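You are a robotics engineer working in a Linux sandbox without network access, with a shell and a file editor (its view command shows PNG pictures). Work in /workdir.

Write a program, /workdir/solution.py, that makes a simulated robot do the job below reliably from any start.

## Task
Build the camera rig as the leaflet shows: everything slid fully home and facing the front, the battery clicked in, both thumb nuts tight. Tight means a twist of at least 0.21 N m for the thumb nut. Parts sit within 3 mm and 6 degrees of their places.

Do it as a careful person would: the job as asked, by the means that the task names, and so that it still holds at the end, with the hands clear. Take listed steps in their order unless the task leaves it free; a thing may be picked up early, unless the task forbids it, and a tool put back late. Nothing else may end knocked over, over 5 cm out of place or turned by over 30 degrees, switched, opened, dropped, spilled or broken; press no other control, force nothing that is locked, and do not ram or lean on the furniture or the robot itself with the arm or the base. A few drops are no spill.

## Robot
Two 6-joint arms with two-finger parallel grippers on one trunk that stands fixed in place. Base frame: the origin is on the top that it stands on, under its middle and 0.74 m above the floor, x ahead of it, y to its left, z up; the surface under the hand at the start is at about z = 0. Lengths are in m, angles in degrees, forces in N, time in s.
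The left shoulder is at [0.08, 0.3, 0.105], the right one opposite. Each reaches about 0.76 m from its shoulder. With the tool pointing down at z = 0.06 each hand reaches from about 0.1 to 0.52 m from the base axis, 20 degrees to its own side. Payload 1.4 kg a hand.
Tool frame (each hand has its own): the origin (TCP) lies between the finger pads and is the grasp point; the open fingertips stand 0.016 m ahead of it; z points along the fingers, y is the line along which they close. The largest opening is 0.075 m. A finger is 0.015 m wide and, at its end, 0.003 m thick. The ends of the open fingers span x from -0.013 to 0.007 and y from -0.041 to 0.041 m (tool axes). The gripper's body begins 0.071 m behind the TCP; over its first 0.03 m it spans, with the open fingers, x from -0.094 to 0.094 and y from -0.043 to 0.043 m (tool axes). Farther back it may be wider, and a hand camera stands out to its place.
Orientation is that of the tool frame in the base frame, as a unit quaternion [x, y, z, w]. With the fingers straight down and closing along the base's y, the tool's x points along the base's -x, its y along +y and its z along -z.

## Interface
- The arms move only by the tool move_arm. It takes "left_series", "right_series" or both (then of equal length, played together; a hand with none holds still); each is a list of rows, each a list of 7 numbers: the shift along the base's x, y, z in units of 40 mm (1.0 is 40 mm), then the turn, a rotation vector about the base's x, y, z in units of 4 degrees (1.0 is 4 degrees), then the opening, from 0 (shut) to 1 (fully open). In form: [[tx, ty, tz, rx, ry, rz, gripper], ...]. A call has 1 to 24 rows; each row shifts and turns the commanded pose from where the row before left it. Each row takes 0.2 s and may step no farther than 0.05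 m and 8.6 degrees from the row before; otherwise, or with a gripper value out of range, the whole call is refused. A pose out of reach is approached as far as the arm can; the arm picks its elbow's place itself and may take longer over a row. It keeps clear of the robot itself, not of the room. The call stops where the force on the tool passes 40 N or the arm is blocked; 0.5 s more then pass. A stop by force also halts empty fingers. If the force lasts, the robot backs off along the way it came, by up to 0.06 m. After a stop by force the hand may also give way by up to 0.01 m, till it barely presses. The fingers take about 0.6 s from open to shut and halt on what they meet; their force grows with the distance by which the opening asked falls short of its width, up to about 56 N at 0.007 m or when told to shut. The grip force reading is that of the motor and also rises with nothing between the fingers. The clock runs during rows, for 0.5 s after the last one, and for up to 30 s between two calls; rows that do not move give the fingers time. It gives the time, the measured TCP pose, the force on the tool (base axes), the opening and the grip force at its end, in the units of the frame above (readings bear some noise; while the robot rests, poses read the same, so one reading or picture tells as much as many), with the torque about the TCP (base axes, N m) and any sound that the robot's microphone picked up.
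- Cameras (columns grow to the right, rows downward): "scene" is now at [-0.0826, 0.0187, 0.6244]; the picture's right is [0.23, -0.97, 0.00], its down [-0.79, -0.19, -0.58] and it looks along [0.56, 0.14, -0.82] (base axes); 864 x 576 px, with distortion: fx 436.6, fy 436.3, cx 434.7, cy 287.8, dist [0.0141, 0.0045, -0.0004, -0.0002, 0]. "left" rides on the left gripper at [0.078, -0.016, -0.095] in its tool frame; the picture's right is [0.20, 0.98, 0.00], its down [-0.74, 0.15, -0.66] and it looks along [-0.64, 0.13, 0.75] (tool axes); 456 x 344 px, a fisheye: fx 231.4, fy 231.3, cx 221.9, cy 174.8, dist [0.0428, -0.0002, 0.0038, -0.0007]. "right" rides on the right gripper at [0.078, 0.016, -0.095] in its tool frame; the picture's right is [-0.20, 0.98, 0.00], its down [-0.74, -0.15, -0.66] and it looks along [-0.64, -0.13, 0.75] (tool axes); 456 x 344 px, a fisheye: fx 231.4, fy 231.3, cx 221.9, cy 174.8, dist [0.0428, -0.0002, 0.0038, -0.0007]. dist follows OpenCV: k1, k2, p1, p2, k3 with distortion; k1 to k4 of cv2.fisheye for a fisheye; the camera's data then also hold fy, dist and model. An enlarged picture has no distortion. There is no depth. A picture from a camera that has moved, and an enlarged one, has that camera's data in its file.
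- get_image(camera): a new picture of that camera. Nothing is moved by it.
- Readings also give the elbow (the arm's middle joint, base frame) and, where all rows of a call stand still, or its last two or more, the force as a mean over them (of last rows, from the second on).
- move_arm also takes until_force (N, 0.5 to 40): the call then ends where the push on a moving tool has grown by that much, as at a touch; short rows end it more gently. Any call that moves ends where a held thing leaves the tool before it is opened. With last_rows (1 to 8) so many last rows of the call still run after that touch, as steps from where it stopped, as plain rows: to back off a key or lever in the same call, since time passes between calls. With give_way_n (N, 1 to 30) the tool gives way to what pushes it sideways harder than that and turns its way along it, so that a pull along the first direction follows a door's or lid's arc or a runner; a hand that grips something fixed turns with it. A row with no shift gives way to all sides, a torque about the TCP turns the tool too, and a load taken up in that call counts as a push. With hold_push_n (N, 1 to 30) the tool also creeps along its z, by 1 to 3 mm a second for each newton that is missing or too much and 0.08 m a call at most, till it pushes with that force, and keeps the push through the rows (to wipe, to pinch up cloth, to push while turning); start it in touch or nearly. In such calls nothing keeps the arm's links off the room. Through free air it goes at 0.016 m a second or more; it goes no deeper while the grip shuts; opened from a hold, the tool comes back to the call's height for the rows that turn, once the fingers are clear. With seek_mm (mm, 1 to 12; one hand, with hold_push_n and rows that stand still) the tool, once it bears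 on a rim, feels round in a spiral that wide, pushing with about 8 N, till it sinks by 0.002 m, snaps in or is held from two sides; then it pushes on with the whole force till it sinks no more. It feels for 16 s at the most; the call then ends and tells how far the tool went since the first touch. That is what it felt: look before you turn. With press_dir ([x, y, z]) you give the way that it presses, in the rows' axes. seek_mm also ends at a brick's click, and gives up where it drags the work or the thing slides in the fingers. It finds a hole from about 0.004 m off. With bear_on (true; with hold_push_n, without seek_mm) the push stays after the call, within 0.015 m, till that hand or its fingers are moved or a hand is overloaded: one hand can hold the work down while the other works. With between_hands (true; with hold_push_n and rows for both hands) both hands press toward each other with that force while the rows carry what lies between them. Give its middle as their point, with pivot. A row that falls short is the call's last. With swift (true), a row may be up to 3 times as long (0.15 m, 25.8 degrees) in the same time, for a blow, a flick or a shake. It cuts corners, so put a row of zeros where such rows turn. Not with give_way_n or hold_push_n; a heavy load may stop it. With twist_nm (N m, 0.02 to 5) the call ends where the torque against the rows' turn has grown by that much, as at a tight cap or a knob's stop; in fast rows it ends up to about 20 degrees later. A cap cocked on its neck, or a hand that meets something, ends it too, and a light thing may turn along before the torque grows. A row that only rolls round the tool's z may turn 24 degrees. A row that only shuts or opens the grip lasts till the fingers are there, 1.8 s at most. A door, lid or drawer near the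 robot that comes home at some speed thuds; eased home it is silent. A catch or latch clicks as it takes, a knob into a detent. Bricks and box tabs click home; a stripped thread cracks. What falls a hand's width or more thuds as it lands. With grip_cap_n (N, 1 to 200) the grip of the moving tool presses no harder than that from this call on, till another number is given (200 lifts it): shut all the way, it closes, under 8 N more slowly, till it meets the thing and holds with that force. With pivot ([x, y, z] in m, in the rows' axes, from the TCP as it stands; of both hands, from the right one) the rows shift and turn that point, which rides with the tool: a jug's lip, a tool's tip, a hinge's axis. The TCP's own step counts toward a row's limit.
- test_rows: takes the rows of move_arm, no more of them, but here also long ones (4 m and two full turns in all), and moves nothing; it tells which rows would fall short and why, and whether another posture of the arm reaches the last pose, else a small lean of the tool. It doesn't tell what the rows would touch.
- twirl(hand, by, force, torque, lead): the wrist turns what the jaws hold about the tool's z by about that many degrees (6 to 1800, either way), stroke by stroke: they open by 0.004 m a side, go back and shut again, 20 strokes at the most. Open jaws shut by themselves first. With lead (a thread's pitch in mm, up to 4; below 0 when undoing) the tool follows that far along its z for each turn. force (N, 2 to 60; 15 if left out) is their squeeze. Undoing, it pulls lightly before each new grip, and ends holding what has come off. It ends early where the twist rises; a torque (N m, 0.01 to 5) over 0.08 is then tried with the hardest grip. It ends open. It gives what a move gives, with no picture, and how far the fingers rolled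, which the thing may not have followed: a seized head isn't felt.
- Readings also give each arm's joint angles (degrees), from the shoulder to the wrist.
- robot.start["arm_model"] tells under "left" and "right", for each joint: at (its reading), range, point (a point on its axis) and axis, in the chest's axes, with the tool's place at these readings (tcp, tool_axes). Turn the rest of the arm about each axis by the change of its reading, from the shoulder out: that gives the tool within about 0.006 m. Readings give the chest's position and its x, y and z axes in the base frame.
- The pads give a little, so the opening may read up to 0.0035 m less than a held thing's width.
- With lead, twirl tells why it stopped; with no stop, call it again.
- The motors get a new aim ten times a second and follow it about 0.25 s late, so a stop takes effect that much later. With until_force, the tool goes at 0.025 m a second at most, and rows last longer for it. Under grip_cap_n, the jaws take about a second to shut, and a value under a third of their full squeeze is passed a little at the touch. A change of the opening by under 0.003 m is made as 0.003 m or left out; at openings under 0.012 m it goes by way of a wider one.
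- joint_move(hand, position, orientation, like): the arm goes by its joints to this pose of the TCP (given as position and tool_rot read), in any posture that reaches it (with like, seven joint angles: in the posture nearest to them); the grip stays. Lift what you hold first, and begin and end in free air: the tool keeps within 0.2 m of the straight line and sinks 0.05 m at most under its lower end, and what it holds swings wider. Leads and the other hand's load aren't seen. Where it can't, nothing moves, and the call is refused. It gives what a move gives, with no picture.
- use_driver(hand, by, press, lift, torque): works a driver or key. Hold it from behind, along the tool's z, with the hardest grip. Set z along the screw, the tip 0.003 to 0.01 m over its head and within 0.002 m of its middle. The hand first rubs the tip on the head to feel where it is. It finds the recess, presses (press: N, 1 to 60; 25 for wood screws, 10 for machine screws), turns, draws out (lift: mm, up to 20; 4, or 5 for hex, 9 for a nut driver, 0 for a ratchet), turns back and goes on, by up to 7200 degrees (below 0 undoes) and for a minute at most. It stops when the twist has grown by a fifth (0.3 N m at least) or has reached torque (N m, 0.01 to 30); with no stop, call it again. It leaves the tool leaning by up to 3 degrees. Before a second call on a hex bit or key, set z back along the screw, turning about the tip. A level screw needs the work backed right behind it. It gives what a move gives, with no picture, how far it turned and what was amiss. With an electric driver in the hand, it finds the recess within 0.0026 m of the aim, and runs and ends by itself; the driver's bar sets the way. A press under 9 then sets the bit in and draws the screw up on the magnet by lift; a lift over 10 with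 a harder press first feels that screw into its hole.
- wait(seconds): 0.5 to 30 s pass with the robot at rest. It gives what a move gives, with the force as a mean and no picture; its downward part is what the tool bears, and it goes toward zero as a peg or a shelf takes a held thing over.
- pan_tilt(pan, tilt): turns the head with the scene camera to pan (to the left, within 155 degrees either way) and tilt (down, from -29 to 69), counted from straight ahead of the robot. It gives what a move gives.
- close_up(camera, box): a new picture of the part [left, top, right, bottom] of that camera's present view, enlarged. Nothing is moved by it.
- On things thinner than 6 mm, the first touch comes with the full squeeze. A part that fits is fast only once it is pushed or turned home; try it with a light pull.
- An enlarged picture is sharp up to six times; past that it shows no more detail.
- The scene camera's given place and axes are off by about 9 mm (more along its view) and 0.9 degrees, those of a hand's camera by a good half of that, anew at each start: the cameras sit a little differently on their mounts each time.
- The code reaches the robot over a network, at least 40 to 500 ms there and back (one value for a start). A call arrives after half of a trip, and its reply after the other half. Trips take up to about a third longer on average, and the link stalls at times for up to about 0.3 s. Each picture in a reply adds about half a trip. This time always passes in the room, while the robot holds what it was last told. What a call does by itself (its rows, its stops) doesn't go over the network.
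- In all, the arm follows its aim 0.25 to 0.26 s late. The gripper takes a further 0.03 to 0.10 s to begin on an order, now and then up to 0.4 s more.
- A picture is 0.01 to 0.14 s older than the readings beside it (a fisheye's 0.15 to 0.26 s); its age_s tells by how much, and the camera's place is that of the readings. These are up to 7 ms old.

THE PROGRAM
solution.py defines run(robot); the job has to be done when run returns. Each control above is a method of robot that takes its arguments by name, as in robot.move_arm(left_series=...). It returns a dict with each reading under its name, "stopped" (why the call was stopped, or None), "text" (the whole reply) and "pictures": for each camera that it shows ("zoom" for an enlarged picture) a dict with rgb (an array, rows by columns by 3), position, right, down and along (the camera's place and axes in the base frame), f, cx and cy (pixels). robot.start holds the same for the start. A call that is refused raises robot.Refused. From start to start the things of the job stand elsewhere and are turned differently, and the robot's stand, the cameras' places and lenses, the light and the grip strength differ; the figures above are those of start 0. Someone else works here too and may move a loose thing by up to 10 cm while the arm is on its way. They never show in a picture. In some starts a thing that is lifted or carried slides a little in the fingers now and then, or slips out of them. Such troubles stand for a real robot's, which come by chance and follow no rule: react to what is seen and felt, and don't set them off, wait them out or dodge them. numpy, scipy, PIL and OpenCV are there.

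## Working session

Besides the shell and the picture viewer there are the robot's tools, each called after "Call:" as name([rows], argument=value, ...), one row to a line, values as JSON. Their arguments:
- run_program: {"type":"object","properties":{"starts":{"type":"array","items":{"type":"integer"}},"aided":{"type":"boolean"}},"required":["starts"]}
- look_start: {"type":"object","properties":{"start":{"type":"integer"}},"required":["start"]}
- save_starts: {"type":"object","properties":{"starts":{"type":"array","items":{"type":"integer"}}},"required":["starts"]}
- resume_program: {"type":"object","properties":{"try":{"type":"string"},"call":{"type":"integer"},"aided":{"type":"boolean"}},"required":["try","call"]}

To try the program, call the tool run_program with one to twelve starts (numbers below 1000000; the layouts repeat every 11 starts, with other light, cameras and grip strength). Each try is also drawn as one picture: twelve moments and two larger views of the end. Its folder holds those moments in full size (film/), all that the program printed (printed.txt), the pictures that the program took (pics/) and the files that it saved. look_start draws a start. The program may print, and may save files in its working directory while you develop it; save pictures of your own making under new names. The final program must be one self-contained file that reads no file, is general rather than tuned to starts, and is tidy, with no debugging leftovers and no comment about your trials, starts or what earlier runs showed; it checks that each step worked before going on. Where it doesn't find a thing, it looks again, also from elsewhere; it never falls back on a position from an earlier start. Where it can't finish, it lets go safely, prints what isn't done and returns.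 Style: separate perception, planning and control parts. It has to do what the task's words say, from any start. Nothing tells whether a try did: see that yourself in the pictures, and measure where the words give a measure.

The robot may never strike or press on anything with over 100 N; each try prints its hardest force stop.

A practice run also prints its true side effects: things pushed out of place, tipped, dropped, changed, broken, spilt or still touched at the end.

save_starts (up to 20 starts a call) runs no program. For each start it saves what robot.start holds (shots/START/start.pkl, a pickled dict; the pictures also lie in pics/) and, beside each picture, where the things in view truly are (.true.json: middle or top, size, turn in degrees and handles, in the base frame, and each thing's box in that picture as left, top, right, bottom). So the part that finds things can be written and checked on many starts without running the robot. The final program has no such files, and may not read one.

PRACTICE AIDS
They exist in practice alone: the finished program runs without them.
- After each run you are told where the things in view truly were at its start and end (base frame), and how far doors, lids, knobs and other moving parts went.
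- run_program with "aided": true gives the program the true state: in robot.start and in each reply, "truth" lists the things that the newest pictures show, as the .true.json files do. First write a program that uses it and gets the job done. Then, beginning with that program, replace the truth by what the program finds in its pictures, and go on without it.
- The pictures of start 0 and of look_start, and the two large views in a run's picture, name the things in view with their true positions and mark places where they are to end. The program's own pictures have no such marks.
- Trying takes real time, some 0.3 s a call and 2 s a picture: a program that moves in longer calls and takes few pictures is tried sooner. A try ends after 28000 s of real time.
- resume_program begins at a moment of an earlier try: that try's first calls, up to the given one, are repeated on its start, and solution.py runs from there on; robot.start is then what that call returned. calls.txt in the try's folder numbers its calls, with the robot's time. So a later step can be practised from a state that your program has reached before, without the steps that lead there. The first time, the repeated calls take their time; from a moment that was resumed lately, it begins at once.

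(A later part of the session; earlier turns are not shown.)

```bash
cd /workdir && cat src/j_skills.py
```

```text
# =====================================================================================
# Control: taking, passing and putting down
# =====================================================================================

class Handler:
    """Takes things, passes them from hand to hand and puts them down."""

    def __init__(self, world):
        self.world = world
        self.drivers = {arm: Driver(world, arm) for arm in world.arms}

    def use(self, arm):
        """An arm's driver, once the other arm is out of its way."""
        self.drivers[self.world.other(arm)].park()
        return self.drivers[arm]

    def opening_for(self, body, hold):
        """The widest useful opening that the things round a grasp allow."""
        world, arm = self.world, hold.arm
        q = arm.posture_for(body.pose() @ hold.tool())[0][None]
        openings = [min(hold.grasp.width() + room * MM, WIDEST) for room in (24, 18, 12)]
        gaps = [Space(arm, world.obstacles(arm, [body]), world.wall, opening).clearance(q, 6 * MM)[0] for opening in openings]
        return next(opening for opening, gap in zip(openings, gaps) if gap > gaps[-1] - MM)

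    def reach(self, body, hold, opening, tolerance=1.5 * MM):
        """Brings the open fingers round a thing, steering by the hand's camera."""
        arm, driver = hold.arm, self.drivers[hold.arm]

        def aim(back):
            return body.pose() @ hold.tool() @ shift(z=-back)

        driver.opening = opening
        driver.travel(driver.first_free([aim(back) for back in (0.05, 0.04, 0.03)]))
        for back in (0.02, 0.0):
            body.loosen(spread_of([0.5, 0.5, 0.1], [0.1, 0.1, 0.5]), body.level_axes())
            if not self.world.look_at(arm.camera, body).good:
                body.astray = True
                raise Trouble(f"the {body.kind} is not where it was")
            driver.glide(aim(back), 6 * MM)
        for _ in range(2):
            if pose_gap(arm.tool.pose(), aim(0))[0] > tolerance:
                driver.glide(aim(0))

    def seize(self, body, hold):
        self.drivers[hold.arm].shut(HANDLINGS[body.kind].squeeze)
        if not hold.grasp.fills(hold.arm.width):
            raise Trouble(f"the fingers have missed the {body.kind}")

    def take(self, body, hold):
        """The thing now rides in the fingers, which have centred it."""
        arm, grasp = hold.arm, hold.grasp
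        body.relabel(hold.symmetry)
        body.attach(arm.tool)
        arm.load, body.grasp = body, grasp
        body.loosen(spread_of([0.7, 3, 0.7], np.array([3, 2, 3]) * (1 + 3 * grasp.skewed)), grasp.pads())
        body.expect(arm.tool, inv(grasp.tool), spread_of([50, 0.3, 50], np.array([1, 50, 1]) * (1 + 20 * grasp.skewed)), grasp.pads())

    def check_load(self, arm):
        """Looks how the load lies in the fingers."""
        body = arm.load
        if not (self.world.look_at(arm.camera, body).good or self.world.look_at(self.world.scene, body).good):
            raise Trouble(f"the {body.kind} does not lie in the fingers as it should")

    def pick(self, body, hold):
        driver = self.use(hold.arm)
        self.reach(body, hold, self.opening_for(body, hold))
        lift = lift_of(hold.arm, body.kind, body.pose())
        self.seize(body, hold)
        self.take(body, hold)
        driver.withdraw(lift)
        self.check_load(hold.arm)

    def open_hand(self, arm, parent, room=12 * MM):
        """Opens the fingers; the load stays on a parent from now on."""
        body, opening = arm.load, arm.load.grasp.width() + room
        body.attach(parent)
        arm.load = body.grasp = None
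        self.drivers[arm].open(opening)

    def back_off(self, arm):
        self.drivers[arm].withdraw(-0.035 * arm.tool.pose()[:3, 2])

    def put(self, arm, goal):
        driver, body = self.drivers[arm], arm.load
        driver.travel(driver.posture(arm.tool_for(pose(lift_of(arm, body.kind, goal)) @ goal)))
        self.check_load(arm)
        self.world.look_at(self.world.scene, body)
        driver.glide(arm.tool_for(shift(z=5 * MM) @ goal))
        driver.glide(arm.tool_for(shift(z=-2 * MM) @ goal), 2.5 * MM, free=False)
        driver.press([arm.q], -1.5 * Z, apply(body.local, body.model.centre))
        driver.relax()
        self.open_hand(arm, None)
        body.loosen(spread_of(2, 3), body.level_axes())
        body.expect(None, goal, spread_of([50, 50, 0.2], [0.2, 0.2, 50]), body.level_axes())
        self.back_off(arm)
        if not self.world.look_at(arm.camera, body).good:
            body.astray = True
            raise Trouble(f"the {body.kind} does not stand as it was put down")

    def hand_over(self, giver, goal, taker):
        body, driver = giver.load, self.drivers[giver]
        driver.travel(driver.posture(giver.tool_for(goal)))
        self.check_load(giver)
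        self.world.look_at(self.world.scene, body)
        self.reach(body, taker, min(taker.grasp.width() + PASSING_ROOM, WIDEST), MM)
        self.seize(body, taker)
        self.open_hand(giver, None, PASSING_ROOM)
        self.take(body, taker)
        self.back_off(giver)
        driver.park()
        self.check_load(taker.arm)

    def fetch(self, body, joint, host):
        """Gets a thing into a hand that can fit it; its axes are then those that it will have in its seat."""
        for _ in range(6):
            leg = plan_leg(self.world, body, joint, host)
            if leg is None:
                raise Trouble(f"no grasp takes the {body.kind} to its seat")
            self.pick(leg.body, leg.pick)
            if leg.taker is not None:
                self.hand_over(leg.pick.arm, leg.goal, leg.taker)
            elif leg.goal is not None:
                self.put(leg.pick.arm, leg.goal)
            if leg.seat_symmetry is not None:
                body.relabel(inv(leg.seat_symmetry))
                return (leg.taker or leg.pick).arm
        raise Trouble(f"the {body.kind} does not come into a fitting grasp")


# =====================================================================================
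# Control: fitting a thing to its host
# =====================================================================================

class Fitting:
    """One step of the leaflet."""

    DITHERS = [(0, 0), (0, 0), *[(radius * math.cos(2.4 * i), radius * math.sin(2.4 * i))
                                 for i, radius in enumerate(np.linspace(0.7, 2.0, 12) * MM)]]
    LATCH_FORCES = (27, 33, 39, 45, 52)
    PITCH, TIGHT = 1.25 * MM, 0.25

    def __init__(self, handler, joint, body, host):
        self.handler, self.world, self.joint, self.body, self.host = handler, handler.world, joint, body, host
        self.tips, self.stop = np.array(joint.tips) * MM, joint.last_stretch * MM
        self.arm = self.driver = None

    def misfit(self):
        """How far the thing is short of its seat, how far beside its way, and by how much it is turned."""
        handling, centre, T = HANDLINGS[self.body.kind], self.body.model.centre, self.body.pose_in(self.host)
        error = inv(self.joint.at(0)) @ T @ self.joint.symmetry_toward(T)
        offset, turned = apply(error, centre) - centre, rotvec(error[:3, :3])
        return (-offset @ self.joint.way, np.linalg.norm(np.cross(offset, self.joint.way)),
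                np.linalg.norm(turned - handling.round * (turned @ handling.round)))

    def short(self):
        return self.misfit()[0]

    def engaged(self):
        short, beside, turned = self.misfit()
        return -4 * MM < short < (self.joint.travel - 3) * MM and beside < 4 * MM and turned < 8 * DEG

    def seated(self, tolerance):
        short, beside, turned = self.misfit()
        return self.engaged() and short < tolerance and beside < 3 * MM and turned < 6 * DEG

    def aim(self, T):
        """The tool's pose that gives the thing a pose on its host."""
        return self.arm.tool_for(self.host.pose() @ T)

    def work_with(self, arm):
        self.arm, self.driver = arm, self.handler.use(arm)

    def study(self, radius):
        """Looks at the thing's tips and at its host, with the hand's camera and from the head."""
        bodies = self.world.family(self.host) + [self.body]
        for tip in self.tips if np.ptp(self.tips) > 0.1 else [self.tips.mean(0)]:
            for camera in (self.arm.camera, self.world.scene):
                self.world.look(camera, bodies, apply(self.body.pose(), tip), radius)

    def inspect(self, cameras):
        """Looks how the thing sits now that it has been let go."""
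        body = self.body
        body.loosen(spread_of(0.8 + 1.5 * np.abs(self.joint.way), 1.5), pose(body.model.centre))
        sightings = [self.world.look(camera, self.world.family(body), body.centre(), body.model.radius + 0.03)[body]
                     for camera in cameras]
        if not any(sighting.good for sighting in sightings):
            body.astray = True
            raise Trouble(f"the {self.joint.name} is not to be seen in its place")

    def approach(self):
        self.driver.travel(self.driver.first_free([self.aim(self.joint.entry(gap)) for gap in (0.022, 0.016, 0.01)]))
        self.handler.check_load(self.arm)
        self.world.look(self.arm.camera, self.world.family(self.host) + [self.body])
        self.study(0.06)
        self.driver.glide(self.aim(self.joint.entry(6 * MM)), 5 * MM)
        self.study(0.04)

    def push(self, postures, force, down=1.0):
        """Moves on while pushing along the way; a foot in a shoe is held down as well."""
        way = self.host.pose()[:3, :3] @ self.joint.way
        self.driver.press(postures, force * way - self.joint.shoe * down * Z, apply(self.body.local, self.tips.mean(0)))

    def slide_to(self, short, down=1.0):
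        self.push(self.driver.line(self.aim(self.joint.at(short)), 3.5 * MM), 0.5 + 0.4 * down * self.joint.shoe, down)

    def wiggle(self, force, down=1.0):
        middle = pose(apply(self.body.local, self.tips.mean(0)))
        angle = min(2 * DEG, 1.5 * MM / (np.ptp(self.tips[:, 0]) / 2 + MM))
        tools = [self.arm.tool.pose() @ middle @ turn(axis, side * angle) @ inv(middle)
                 for axis in self.body.local[:3, :3].T for side in (1, 1, -1, -1, 0)]
        self.push(self.driver.postures_near(tools), force, down)

    def try_mouth(self, dither, attempt):
        """Lines the tips up just before the host and tries once whether they go in."""
        joint, driver, travel = self.joint, self.driver, self.joint.travel * MM
        onward = -Z if joint.shoe else joint.way
        hover = pose(dither[0] * X + dither[1] * np.cross(onward, X) * (not joint.shoe)) @ joint.entry(2.5 * MM)

        def misses():
            return apply(self.body.pose_in(self.host), self.tips) - apply(hover, self.tips)

        goal, inside = driver.posture(np.array([self.aim(hover), self.aim(pose(8 * MM * onward) @ hover)]))
        driver.home_in(goal, inside, lambda: np.linalg.norm(np.cross(misses(), onward), axis=1).max(),
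                       (1.0 if joint.shoe else 0.45) * MM)
        depth = (4.5 if joint.shoe else 8.5) * MM - misses().mean(0) @ onward
        driver.carry_on(np.outer(np.linspace(0, depth / (8 * MM), 6)[1:], inside - goal))
        if not joint.shoe:
            return self.short() < travel - 3 * MM
        down = min(1.5 + attempt, 6)
        self.slide_to(travel - 0.011, down)
        if self.short() > travel - 7 * MM:
            self.wiggle(joint.forces[0], down)
        return self.short() < travel - 6 * MM

    def enter(self):
        for attempt, dither in enumerate(self.DITHERS[:7 if self.joint.shoe else None]):
            if self.try_mouth(dither, attempt):
                return
            if attempt % 3 == 0:
                self.study(0.04)
                if self.short() < (self.joint.travel - (7 if self.joint.shoe else 4)) * MM:
                    return
            self.draw_out(5 * MM)
            if attempt % 3 == 1:
                self.handler.check_load(self.arm)
                self.study(0.04)
        raise Trouble(f"the {self.joint.name} does not go in")

    def draw_out(self, gap):
        """Takes the thing back the way that it came."""
        stops = [self.joint.at(self.joint.travel * MM)] * self.joint.shoe + [self.joint.entry(gap)]
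        for T in stops:
            self.driver.glide(self.aim(T), 4 * MM, free=False)

    def advance(self):
        """Slides the thing on till it is home; where it sticks, it is rocked and pushed harder."""
        forces = list(self.joint.forces)
        while forces and self.short() > self.stop + MM:
            before = self.short()
            step = min(before - self.stop + 2 * MM, 0.025 if self.joint.way[2] else 0.012)
            self.slide_to(before - step)
            if before - self.short() < 0.35 * step and self.short() > self.stop + MM:
                self.wiggle(forces.pop(0))
        self.push([self.arm.q] * 2, self.joint.forces[0])
        self.driver.relax()

    def drive_home(self):
        body = self.body
        for _ in range(3):
            self.advance()
            body.loosen(0.2 * np.sqrt(np.diag(body.play())))
            self.world.look(self.arm.camera, self.world.family(self.host) + [body], body.centre(), body.model.radius + 0.02)
            if self.short() < self.stop + 2 * MM:
                break
        if self.short() > self.stop + 5 * MM:
            raise Trouble(f"the {self.joint.name} sticks on its way")
        self.release()
        self.inspect([self.arm.camera, self.world.scene])

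    def release(self):
        self.handler.open_hand(self.arm, self.host)
        self.body.joint = self.joint
        self.handler.back_off(self.arm)

    def regrasp(self):
        hold = plan_regrasp(self.world, self.body, self.joint, self.host)
        if hold is None:
            raise Trouble(f"no grasp reaches the {self.joint.name} where it sits")
        self.body.relabel(self.joint.symmetry_toward(self.body.pose_in(self.host)))
        self.work_with(hold.arm)
        self.handler.reach(self.body, hold, self.handler.opening_for(self.body, hold))
        self.handler.seize(self.body, hold)
        self.handler.take(self.body, hold)
        self.body.relabel(inv(hold.symmetry))

    def click(self):
        """Presses the thing into its latch with the shut fingers."""
        def top():
            return apply(self.body.pose(), self.body.model.high * Z)

        def aim(height):
            return pose(top() + height * Z, rotation) @ pose(-FINGERTIP)

        plan = plan_press(self.world, self.body, top())
        if plan is None:
            raise Trouble(f"no finger reaches the {self.joint.name}")
        arm, rotation = plan
        self.work_with(arm)
        driver = self.driver
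        driver.travel(driver.posture(aim(0.02)))
        self.world.look(arm.camera, self.world.family(self.body), self.body.centre(), 0.05)
        driver.shut(20)
        driver.glide(aim(5 * MM), 5 * MM)
        driver.glide(aim(-MM), 2 * MM, free=False)
        driver.heard = ""
        for force in self.LATCH_FORCES:
            driver.press([arm.q] * 2, -force * Z, FINGERTIP, 4 if force == self.LATCH_FORCES[0] else 1)
            if "snap" in driver.heard or "click" in driver.heard:
                break
        driver.relax(5)
        driver.withdraw(0.03 * Z)
        driver.open(WIDEST)
        self.body.nudge(np.concatenate([-self.short() * Z / 2, np.zeros(3)]))
        self.body.loosen(spread_of([0, 0, 5], 0))
        self.inspect([arm.camera, self.world.scene])

    def twist(self, axis):
        """The torque about an upright axis that the tool reads."""
        return (self.driver.moment + np.cross(self.arm.tool.pose()[:3, 3] - axis[:3, 3], self.driver.force))[2]

    def tighten(self):
        """Turns the nut down stroke by stroke, till two strokes running meet the torque."""
        def axis():
            return self.host.pose() @ self.joint.at(max(0.0, self.short()))

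        def arc():
            return self.driver.posture(np.array([axis() @ turn(Z, angle) @ grasp.tool for angle in angles]))

        def stroke(down):
            postures = arc()
            self.driver.press([*postures[1:], postures[-1]], -down * Z, grasp.pinch.contact())
            return self.twist(axis())

        body, plan = self.body, plan_stroke(self.world, self.body, axis())
        if plan is None:
            raise Trouble(f"no hand can turn the {self.joint.name}")
        arm, grasp, angles = plan
        self.work_with(arm)
        hold = Hold(arm, grasp, inv(body.pose()) @ axis() @ turn(Z, angles[0]))
        self.handler.reach(body, hold, STROKE_OPENING)
        idle, sinking, met = stroke(0.0), self.PITCH * np.ptp(angles) / (2 * math.pi), 0
        for count in range(int(2 * self.stop / sinking) + 4):
            self.driver.follow(arc()[-2::-1])
            if count % 3 == 0:
                body.loosen(spread_of([0.2, 0.2, 0.6], 0.3))
                self.world.look(arm.camera, [self.host, *self.world.of_kind("bar"), body], body.centre(), 0.04)
            self.handler.seize(body, hold)
            met = met + 1 if stroke(1.0) - idle > self.TIGHT else 0
            self.driver.relax()
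            self.driver.open(STROKE_OPENING)
            body.nudge(np.concatenate([-np.clip(self.short(), 0, sinking) * Z, np.zeros(3)]))
            if met == 2:
                break
        self.handler.back_off(arm)
        self.inspect([arm.camera, self.world.scene])
        if met < 2:
            raise Trouble(f"the {self.joint.name} does not get tight")

    def run(self, tolerance):
        """Does what is still to do of the step."""
        if not self.engaged():
            self.work_with(self.handler.fetch(self.body, self.joint, self.host))
            self.approach()
            self.enter()
            self.drive_home()
        if self.engaged() and self.short() > (self.stop + 4 * MM if self.stop else tolerance):
            self.regrasp()
            self.drive_home()
            tolerance = 3 * MM
        if self.engaged() and self.joint.kind == "battery" and self.short() > tolerance:
            self.click()
        if self.engaged() and self.joint.kind == "nut":
            self.tighten()
            tolerance = 3 * MM
        if not self.seated(tolerance):
            raise Trouble(f"the {self.joint.name} does not sit as it should")
        self.body.expect(self.host, self.joint.at(0) @ inv(self.joint.symmetry_toward(self.body.pose_in(self.host))),
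                         spread_of(0.7, 1.5 + 90 * np.abs(HANDLINGS[self.body.kind].round)), pose(self.body.model.centre))
```

```bash
cd /workdir && cat dev/hooks.py dev/m3.py dev/build.py dev/c1.py dev/c5.py dev/c6.py dev/m9.py dev/lg.sh dev/sh.py
```

```text
# ---- development hooks ----
import pickle, io, os, sys, time, json
np.set_printoptions(precision=2, suppress=True, linewidth=200)
class Counted:
    def __init__(s, robot, n=0): s.r = robot; s.n = n; s.start = robot.start; s.Refused = robot.Refused; s.truth = {}; s.last = None
    def __getattr__(s, name):
        f = getattr(s.r, name)
        def g(**k):
            r = f(**k); s.n += 1; s.last = r
            if r.get('truth'): s.truth = r['truth']
            if name != 'close_up' and name != 'get_image':
                t = r.get('text', '')
                extra = [l for l in t.split('\n') if any(w in l.lower() for w in ('sound', 'heard', 'click', 'thud', 'slip', 'short'))]
                if extra: say('   text:', ' | '.join(extra)[:300])
            return r
        return g
ROBOT = None
LOG = open('log.txt', 'w')
def fmt(a):
    if isinstance(a, np.ndarray) and a.shape == (6,): return '[' + ' '.join(f'{v:.1f}' for v in a / spread_of(1, 1)) + ']'
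    if isinstance(a, (float, np.floating)): return f'{a:.4g}'
    return str(a)
def say(*a): LOG.write(f'{ROBOT.n if ROBOT else 0} ' + ' '.join(map(fmt, a)) + '\n'); LOG.flush()
def spy(cls, name, after):
    f = getattr(cls, name) if isinstance(cls, type) else globals()[name]
    def g(*a, **k):
        r = f(*a, **k); t = after(r, *a, **k)
        if t is not None: say(f'  {name}', *t)
        return r
    if isinstance(cls, type): setattr(cls, name, g)
    else: globals()[name] = g
def mis(s):
    a, b, c = s.misfit(); return f'short {a/MM:.1f} beside {b/MM:.1f} turn {c/DEG:.1f}'
def frc(s): return np.round(s.host.pose()[:3, :3].T @ s.driver.force, 0)
def tiperr(s): return np.round((apply(s.body.pose_in(s.host), s.tips) - apply(s.joint.at(0), s.tips)) / MM, 1).tolist()
spy(Fitting, 'try_mouth', lambda r, s, d, a: (a, r, tiperr(s), frc(s)))
spy(Fitting, 'approach', lambda r, s: (tiperr(s), 'doubt', np.sqrt(np.diag(s.body.doubt(s.host)))))
spy(Fitting, 'wiggle', lambda r, s, *a: (a, mis(s), frc(s)))
spy(Fitting, 'slide_to', lambda r, s, *a: ('   ', mis(s), frc(s)))
spy(Fitting, 'advance', lambda r, s: (mis(s),))
spy(Fitting, 'inspect', lambda r, s, c: (mis(s),))
spy(Fitting, 'regrasp', lambda r, s: (mis(s),))
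spy(Fitting, 'twist', lambda r, s, a: (f'{r:.2f} h {s.short()/MM:.1f} w {s.arm.width/MM:.1f}',))
spy(Driver, 'home_in', lambda r, s, g, o, m, t: (f'{m()/MM:.2f}',))
spy(Handler, 'reach', lambda r, s, b, h, *a: (pose_twist(inv(b.pose() @ h.tool()) @ h.arm.tool.pose()),))
spy(Handler, 'seize', lambda r, s, b, h: None if b.joint else (f'{h.arm.width/MM:.1f}/{h.grasp.pinch.width}', ROBOT.last[h.arm.hand + '_grasp_force']))
spy(Handler, 'check_load', lambda r, s, a: (pose_twist(inv(a.load.grasp.pads()) @ inv(a.load.local) @ pose(a.load.grasp.pinch.contact())),))
def describe(leg):
    if leg is None: return 'NONE'
    T = leg.body.pose() @ leg.pick.tool()
    return f"{leg.body.kind} {leg.pick.arm.hand[0]}{leg.pick.grasp.pinch.centre}{'S'*leg.pick.grasp.skewed}{np.arccos(-T[2,2])/DEG:.0f}deg cost {leg.cost:.1f} " + ('PASS' if leg.taker else 'seat' if leg.goal is None else f'put {leg.goal[:2,3].round(2)}')
spy(None, 'plan_leg', lambda r, *a: (describe(r),))
spy(None, 'plan_stroke', lambda r, *a: (r and (r[0].hand, round(np.arccos(-r[1].tool[2, 2]) / DEG), 6 * len(r[2]) - 6),))
_learn = Driver.learn
def _l(s, start):
    with open('follow.pkl', 'ab') as f: pickle.dump(dict(hand=s.arm.hand, start=start, q=s.arm.q, miss=s.command - s.lean * s.friction - s.bearing(s.arm.q) - s.arm.q, lean=s.lean.copy(), friction=s.friction.copy(), load=s.arm.load and s.arm.load.kind), f)
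    _learn(s, start)
Driver.learn = _l
_tr = Trouble.__init__
def _t(s, *a): _tr(s, *a); say('TROUBLE', *a)
Trouble.__init__ = _t
SHARED = {**{'M' + k: v for k, v in MODELS.items()}, **{'H' + k: v for k, v in HANDLINGS.items()}}
class P(pickle.Pickler):
    def persistent_id(s, o):
        if isinstance(o, Counted): return 'robot'
        if isinstance(o, type) and globals().get(o.__name__) is o and o.__module__ == World.__module__: return 'C' + o.__name__
        if isinstance(o, (Model, Handling)): return next(k for k, v in SHARED.items() if v is o)
class U(pickle.Unpickler):
    def persistent_load(s, k): return ROBOT if k == 'robot' else globals()[k[1:]] if k[0] == 'C' else SHARED[k]
def _gs(s): return {**s.__dict__, 'rgb': None, 'ov': None, '_levels': []}
View.__getstate__ = _gs
def save(state, tag):
    with open(f'state_{tag.replace(" ", "_")}.pkl', 'wb') as f: pickle.dump(ROBOT.n, f); P(f).dump(state)
    say('SAVED', tag)
def load(path):
    with open(path, 'rb') as f: ROBOT.n = pickle.load(f); return U(f).load()
_init = Sighting.__init__
SHOTS = [0]
def _sight(s, world, view, camera, frame, pieces, leeway=0.0):
    _init(s, world, view, camera, frame, pieces, leeway)
    s.view, s.name = view, getattr(frame, 'kind', 'tool')
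    if s.length > 0 and CFG.get('draw', 1):
        cams, poses = s.fit.place(s.fit.x); s.px = Edges(view, cams[0], s.fit.models, poses, s.fit.wanted, 3, 1500).pixels
Sighting.__init__ = _sight
def _seen(s, w, view, camera, body):
    if s.length > 0 and CFG.get('draw', 1):
        if not hasattr(view, 'ov'): view.ov = (255 * (view.rgb[:, :, ::-1] / 255.) ** .6).astype('u1').copy(); view.n = ROBOT.n
        for x, y in np.rint(s.px).astype(int):
            if 0 <= y < view.ov.shape[0] and 0 <= x < view.ov.shape[1]: view.ov[y, x] = (255, 0, 255) if s.good else (0, 255, 255)
        cv2.imwrite(f'ov{view.n:04d}.jpg', view.ov, [1, 88])
    if s.length > 0: say('     see', camera.name[0], s.name, f'{s.score:.2f} {s.length*1e3:.0f}mm', s.fit.x, 'WIDE' * (np.ndim(s.leeway) > 0) + ('' if s.good else ' BAD' if s.shown else ' few'))
spy(World, 'observe', _seen)
def kind_of(n): return {'leaflet': 'easel'}.get(n.split()[-1], n.split()[-1])
def truth_world(robot):
    w = World(robot); tr = robot.start['truth']; tr = tr['things'] if isinstance(tr, dict) else tr
    st = next(t for t in tr if 'stand' in t['name'])
    lay = min(LAYOUTS.values(), key=lambda l: np.linalg.norm(np.array(l[0]['centre']) - st['centre']))
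    for t in lay:
        n = kind_of(t['name']); T = flat_pose(*t['centre'][:2], t['yaw'] * DEG, .005 if n == 'filter' else 0)
        if t['tilt']: T = T @ rest(n, LYING)
        b = w.add(n, T, spread_of(0.1, 0.1)); b.loosen(spread_of(np.array([1.5, 1.5, 0]), np.array([0, 0, 1])), pose(rotation=T[:3, :3].T))
        if n == 'easel': w.wall = np.r_[-T[:3, 1], T[:3, 1] @ T[:3, 3] + .2]
    w.on_table = np.array([b.pose()[:2, 3] for b in w.bodies] + [a.kinematics.base[:2] for a in w.arms])
    return w
def truth_of(body):
    tr = ROBOT.truth; tr = tr['things'] if isinstance(tr, dict) else tr
    c = [t for t in tr if kind_of(t['name']) == body.kind]
    return min(c, key=lambda t: np.linalg.norm(body.centre() - t['centre'])) if c else None
def run(robot):
    global ROBOT
    ROBOT = Counted(robot)
    if 'state' in CFG:
        k = load('/workdir/runs/' + CFG['state']); w = k.world
    else:
        w = truth_world(ROBOT); k = Handler(w)
        for a in w.arms: w.find_mount(a)
        for d in k.drivers.values(): d.park()
        stand = w.of_kind('stand')[0]; w.face(stand.centre())
        for b in [stand] + [b for b in w.bodies if b.kind in ('camera', 'bar', 'light', 'holder', 'battery')]: w.look_at(w.scene, b)
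        k.done = []; save(k, 'start')
    for j in JOINTS:
        if j.name in k.done or j.name in CFG.get('skip', ()): continue
        say('=====', j.name, f'cpu {time.process_time():.0f}', time.strftime('%H:%M:%S'))
        host = w.of_kind(j.host)[0]
        body = min((b for b in w.of_kind(j.kind) if b.joint is None), key=lambda b: np.linalg.norm(b.centre() - apply(host.pose(), np.array(j.seat) * MM)))
        try:
            Fitting(k, j, body, host).run(1.5 * MM)
        except Trouble as e:
            print(j.name, e); return
        k.done.append(j.name); save(k, j.name)
        if j.name == CFG.get('until'): break
    for d in k.drivers.values(): d.park()
    w.face(stand.centre())
import sys,glob,json
main=sys.argv[1]; cfg=dict(a.split('=',1) for a in sys.argv[2:])
for k,v in cfg.items():
    try: cfg[k]=eval(v)
    except Exception: pass
s=''.join(open(f).read() for f in sorted(glob.glob('src/*.py')))
s+='\nCFG = '+repr(cfg)+'\nLAYOUTS = '+repr(json.load(open('dev/layouts.json')))+'\n'+open('dev/hooks.py').read()+open(main).read()
compile(s,'solution.py','exec'); open('solution.py','w').write(s)
import sys; sys.path.insert(0,'/workdir/dev')
exec(open('dev/env.py').read())
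import pickle, json
CFG={}; LAYOUTS=json.load(open('dev/layouts.json'))
os.chdir('/tmp'); exec(open('/workdir/dev/hooks.py').read()); os.chdir('/workdir')
class Dummy: start=None; Refused=Exception
ROBOT=Counted(Dummy())
CFG['draw']=0
def pic_of(d): return dict(d['pic'],rgb=cv2.imdecode(d['pic']['jpg'],1))
def offline(run):
    S,D=pickle.load(open(f'runs/{run}/data.pkl','rb')); r=Dummy(); r.start=S; return Counted(r),D
def set_arms(w,d):
    for a,q,p in zip(w.arms,d['q'],d['play']):
        a.tool.fade(stride(a.q,q)); a.links.read(q); a.links.play=p; a.q=q
RUNS=[f'033_start{n}' for n in [110,*range(100,110),9]]
exec(open('dev/c1.py').read())
cal=pickle.load(open('dev/c4.pkl','rb'))
kinds=sys.argv[2].split(',') if len(sys.argv)>2 else ['stand','easel','camera','bar','filled_holder','grip','windshield','microphone','battery','nut','light','hood']
PAT={k:[Pattern(MODELS[k],rest(k) if k!='easel' and k!='stand' else np.eye(4),1 if k in('grip','nut') else 180 if k in('battery','filled_holder') else 360)] for k in kinds}
if 'battery' in PAT: PAT['battery'].append(Pattern(MODELS['battery'],rest('battery',LYING),360))
res={k:[] for k in kinds}; tm={k:0 for k in kinds}
for run in RUNS:
    R,D=offline(run); w=truth_world(R)
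    V=[d for d in D if d['tag'][0]==sys.argv[1]]; set_arms(w,V[0]); bases=np.array([a.kinematics.base for a in w.arms])
    def allowed(p,slack): return (np.linalg.norm(p[:,None]-bases,axis=2).min(1)<.85+slack)&(p[:,0]>-.1)
    for k in kinds:
        true=[b for b in w.bodies if b.kind==k.replace('filled_','')]; G=[]; vis=[False]*len(true)
        others=[(b.model,b.pose()) for b in w.bodies if b.kind in(('stand','easel') if k not in('stand','easel') else ())]+[(m,a.tool.pose()@l) for a in w.arms for m,l in a.pieces()]+[(POLE,np.eye(4)),(MODELS['plates'],np.eye(4))]
        def hidden(C,c,r):
            t=trace([m for m,_ in others],[T for _,T in others],C[:3,3],unit(c-C[:3,3])[None])[0][0]; return t<np.linalg.norm(c-C[:3,3])
        for d in V:
            v=View(pic_of(d),'scene'); C=v.given@twist_pose(cal[run]); t0=time.time()
            g=[g for p in PAT[k] for g in p.search(v,C,allowed)]; tm[k]+=time.time()-t0
            g.sort(key=lambda g:-g.score)
            G+=[x for x in g[:150] if not hidden(C,apply(x.pose,MODELS[k].centre),MODELS[k].radius) and (k in('stand','easel') or x.pose[:,3]@w.wall>0)]
            for i,b in enumerate(true): vis[i]|=bool(v.shows(v.project(apply(inv(C),b.centre())),5)) and not hidden(C,b.centre(),0)
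        G.sort(key=lambda g:-g.score); places=[]
        for g in G:
            c=apply(g.pose,MODELS[k].centre)
            if all(np.linalg.norm(c-p[1])>MODELS[k].radius*.7 for p in places): places.append((g,c))
        s=''; hit=[min(np.linalg.norm(c-b.centre()) for b in true)<max(.015,.2*MODELS[k].radius) for g,c in places]
        for i,b in enumerate(true):
            r=[j for j,(g,c) in enumerate(places) if np.linalg.norm(c-b.centre())<max(.015,.2*MODELS[k].radius)]
            if r:
                g=places[r[0]][0]; sy=HANDLINGS[k].symmetries if k in HANDLINGS else spins(Z,(0,0,0),2 if 'hold' in k else 1); an=min(pose_gap(g.pose@S,b.pose())[1] for S in sy)/DEG
                s+=f"{g.score*100:.0f}"+(f"#{r[0]-sum(hit[:r[0]])}" if r[0]>sum(hit[:r[0]]) else '')+(f'@{an:.0f}' if an>15 else '')+' '
            else: s+='MISS ' if vis[i] else 'hid '
        res[k].append(s+'/%.0f'%(100*max([g.score for (g,c),h in zip(places,hit) if not h]+[0])))
for k in kinds: print(k[:6].ljust(6),f'{tm[k]/12:.1f}s',' | '.join(res[k]))
exec(open('dev/c1.py').read())
out=pickle.load(open('dev/c2.pkl','rb')); bad=0; N=0; E=[]
for run in RUNS:
  for h in HANDS:
    s=''
    for first in range(5):
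        R,D=offline(run); w=truth_world(R); a=w.arms[HANDS.index(h)]; stand=w.of_kind('stand')[0]
        d=next(d for d in D if d['tag']=='mount' and d['cam']==h); Sighting(w,View(pic_of(d),h),a.camera,a.tool,a.fingers()).believe()
        C=[d for d in D if d['tag']=='cal' and d['cam']==h]; d=C[first]; set_arms(w,d); v=View(pic_of(d),h)
        g=w.observe(v,a.camera,stand); e=pose_gap(a.tool.pose(),out[run,h][first]['tool']); N+=1
        if e[0]>.008 or not g.good: s+=f' [{first}] {g.score:.2f} {g.length*1e3:.0f}mm {e[0]*1e3:.0f}mm {e[1]/DEG:.1f}'; bad+=1
        else:
            E.append([g.score,e[0]*1e3])
            for b in w.bodies[1:-1]: w.observe(v,a.camera,b)
            j=(first+2)%5; set_arms(w,C[j]); E[-1].append(pose_gap(a.tool.pose(),out[run,h][j]['tool'])[0]*1e3); E[-1].append(np.sqrt(np.trace(a.tool.doubt(None)[:3,:3]))*1e3)
    if s: print(run,h,s)
print(bad,N); print(np.percentile(E,[5,50,90,98],axis=0))
def run(robot):
    global ROBOT
    ROBOT = Counted(robot); w = truth_world(ROBOT); k = Handler(w); D = []
    def note(tag, r, cam):
        p = dict(r['pictures'].get('zoom') or r['pictures'][cam]); p['jpg'] = cv2.imencode('.jpg', p.pop('rgb'), [1, 95])[1]
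        D.append(dict(tag=tag, cam=cam, pic=p, q=[a.q.copy() for a in w.arms], play=[a.links.play for a in w.arms], truth=r.get('truth')))
    S = {k_: v for k_, v in robot.start.items()}
    def survey(tag, tiles):
        for pan in (50, 0, -50):
            w.read(ROBOT.pan_tilt(pan=pan, tilt=58)); note((tag, pan), ROBOT.get_image(camera='scene'), 'scene')
            for bx in tiles: note((tag + 'tile', pan), ROBOT.close_up(camera='scene', box=bx), 'scene')
    try:
        for a in w.arms:
            note('mount', ROBOT.close_up(camera=a.hand, box=a.camera.window(apply(a.tool.pose(), [-0.005, 0, 0]), 0.058)), a.hand)
        survey('first', [])
        for d in k.drivers.values(): d.withdraw(0.07 * Z)
        for d in k.drivers.values(): d.park()
        survey('parked', [[216, 20, 648, 308], [216, 268, 648, 556]])
        stand = w.of_kind('stand')[0]; rng = np.random.default_rng(int(abs(robot.start['left_position'][0]) * 1e5))
        for a in w.arms:
            d = k.use(a); q = rng.uniform(a.kinematics.low + 10 * DEG, a.kinematics.high - 10 * DEG, (60000, 6))
            q = q[(np.abs(q[:, 4]) < 50 * DEG) & (np.abs(q[:, 5]) < 110 * DEG)]
            T = a.true_tool(q); C = T @ a.camera.local; to = stand.pose()[:3, 3] + 0.04 * Z - C[:, :3, 3]; dist = np.linalg.norm(to, axis=1)
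            q = q[((unit(to) * C[:, :3, 2]).sum(1) > 0.88) & (dist < 0.5) & (T[:, 2, 3] < 0.3) & (T[:, 2, 2] < 0)]
            sp = d.space(); q = q[sp.height(q) > 0.15][:300]; q = q[sp.clearance(q, 0.08) > 0.07]
            say(a.hand, len(q)); Q = [q[0]]
            while len(Q) < 5: Q.append(q[stride(q[:, None], np.array(Q)).min(1).argmax()])
            while Q:
                g = Q.pop(int(np.argmin(stride(np.array(Q), a.q))))
                try: d.travel(g, [(0.06, 0.13)])
                except Trouble: continue
                note('cal', ROBOT.get_image(camera=a.hand), a.hand)
    finally:
        pickle.dump((S, D), open('data.pkl', 'wb'))
#!/bin/bash
for r in runs/$1*; do echo $r; grep -vE "  see.*([^DE]|D )$|SAVED|check_load|  reach|seize|slide_to${2:+|$2}" $r/log.txt | sed -E 's/ +/ /g' | cut -c1-150; done
import sys,cv2,glob,numpy as np
run=glob.glob('runs/'+sys.argv[1])[0]; ims=[]; H=int(sys.argv[2])
allf=sorted(glob.glob(run+'/ov*.jpg')); fs=[]
for a in sys.argv[3:]:
    if a.startswith('-'): fs+=allf[int(a):]
    elif '-' in a: lo,hi=map(int,a.split('-')); fs+=[f for f in allf if lo<=int(f[-8:-4])<=hi]
    else: fs.append(run+'/ov%04d.jpg'%int(a))
for f in fs:
    im=cv2.imread(f); s=H/im.shape[0]; im=cv2.resize(im,None,fx=s,fy=s,interpolation=cv2.INTER_AREA if s<1 else cv2.INTER_CUBIC)[:H]
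    cv2.putText(im,f[-8:-4],(2,14),0,.5,(0,255,0),1); ims.append(im)
rows=[[]]
for im in ims:
    if sum(i.shape[1] for i in rows[-1])+im.shape[1]>1400 and rows[-1]: rows.append([])
    rows[-1].append(im)
rows=[np.hstack(r) for r in rows]; W=max(r.shape[1] for r in rows)
cv2.imwrite('out/a.png',np.vstack([np.pad(r,((0,0),(0,W-r.shape[1]),(0,0))) for r in rows]))
```

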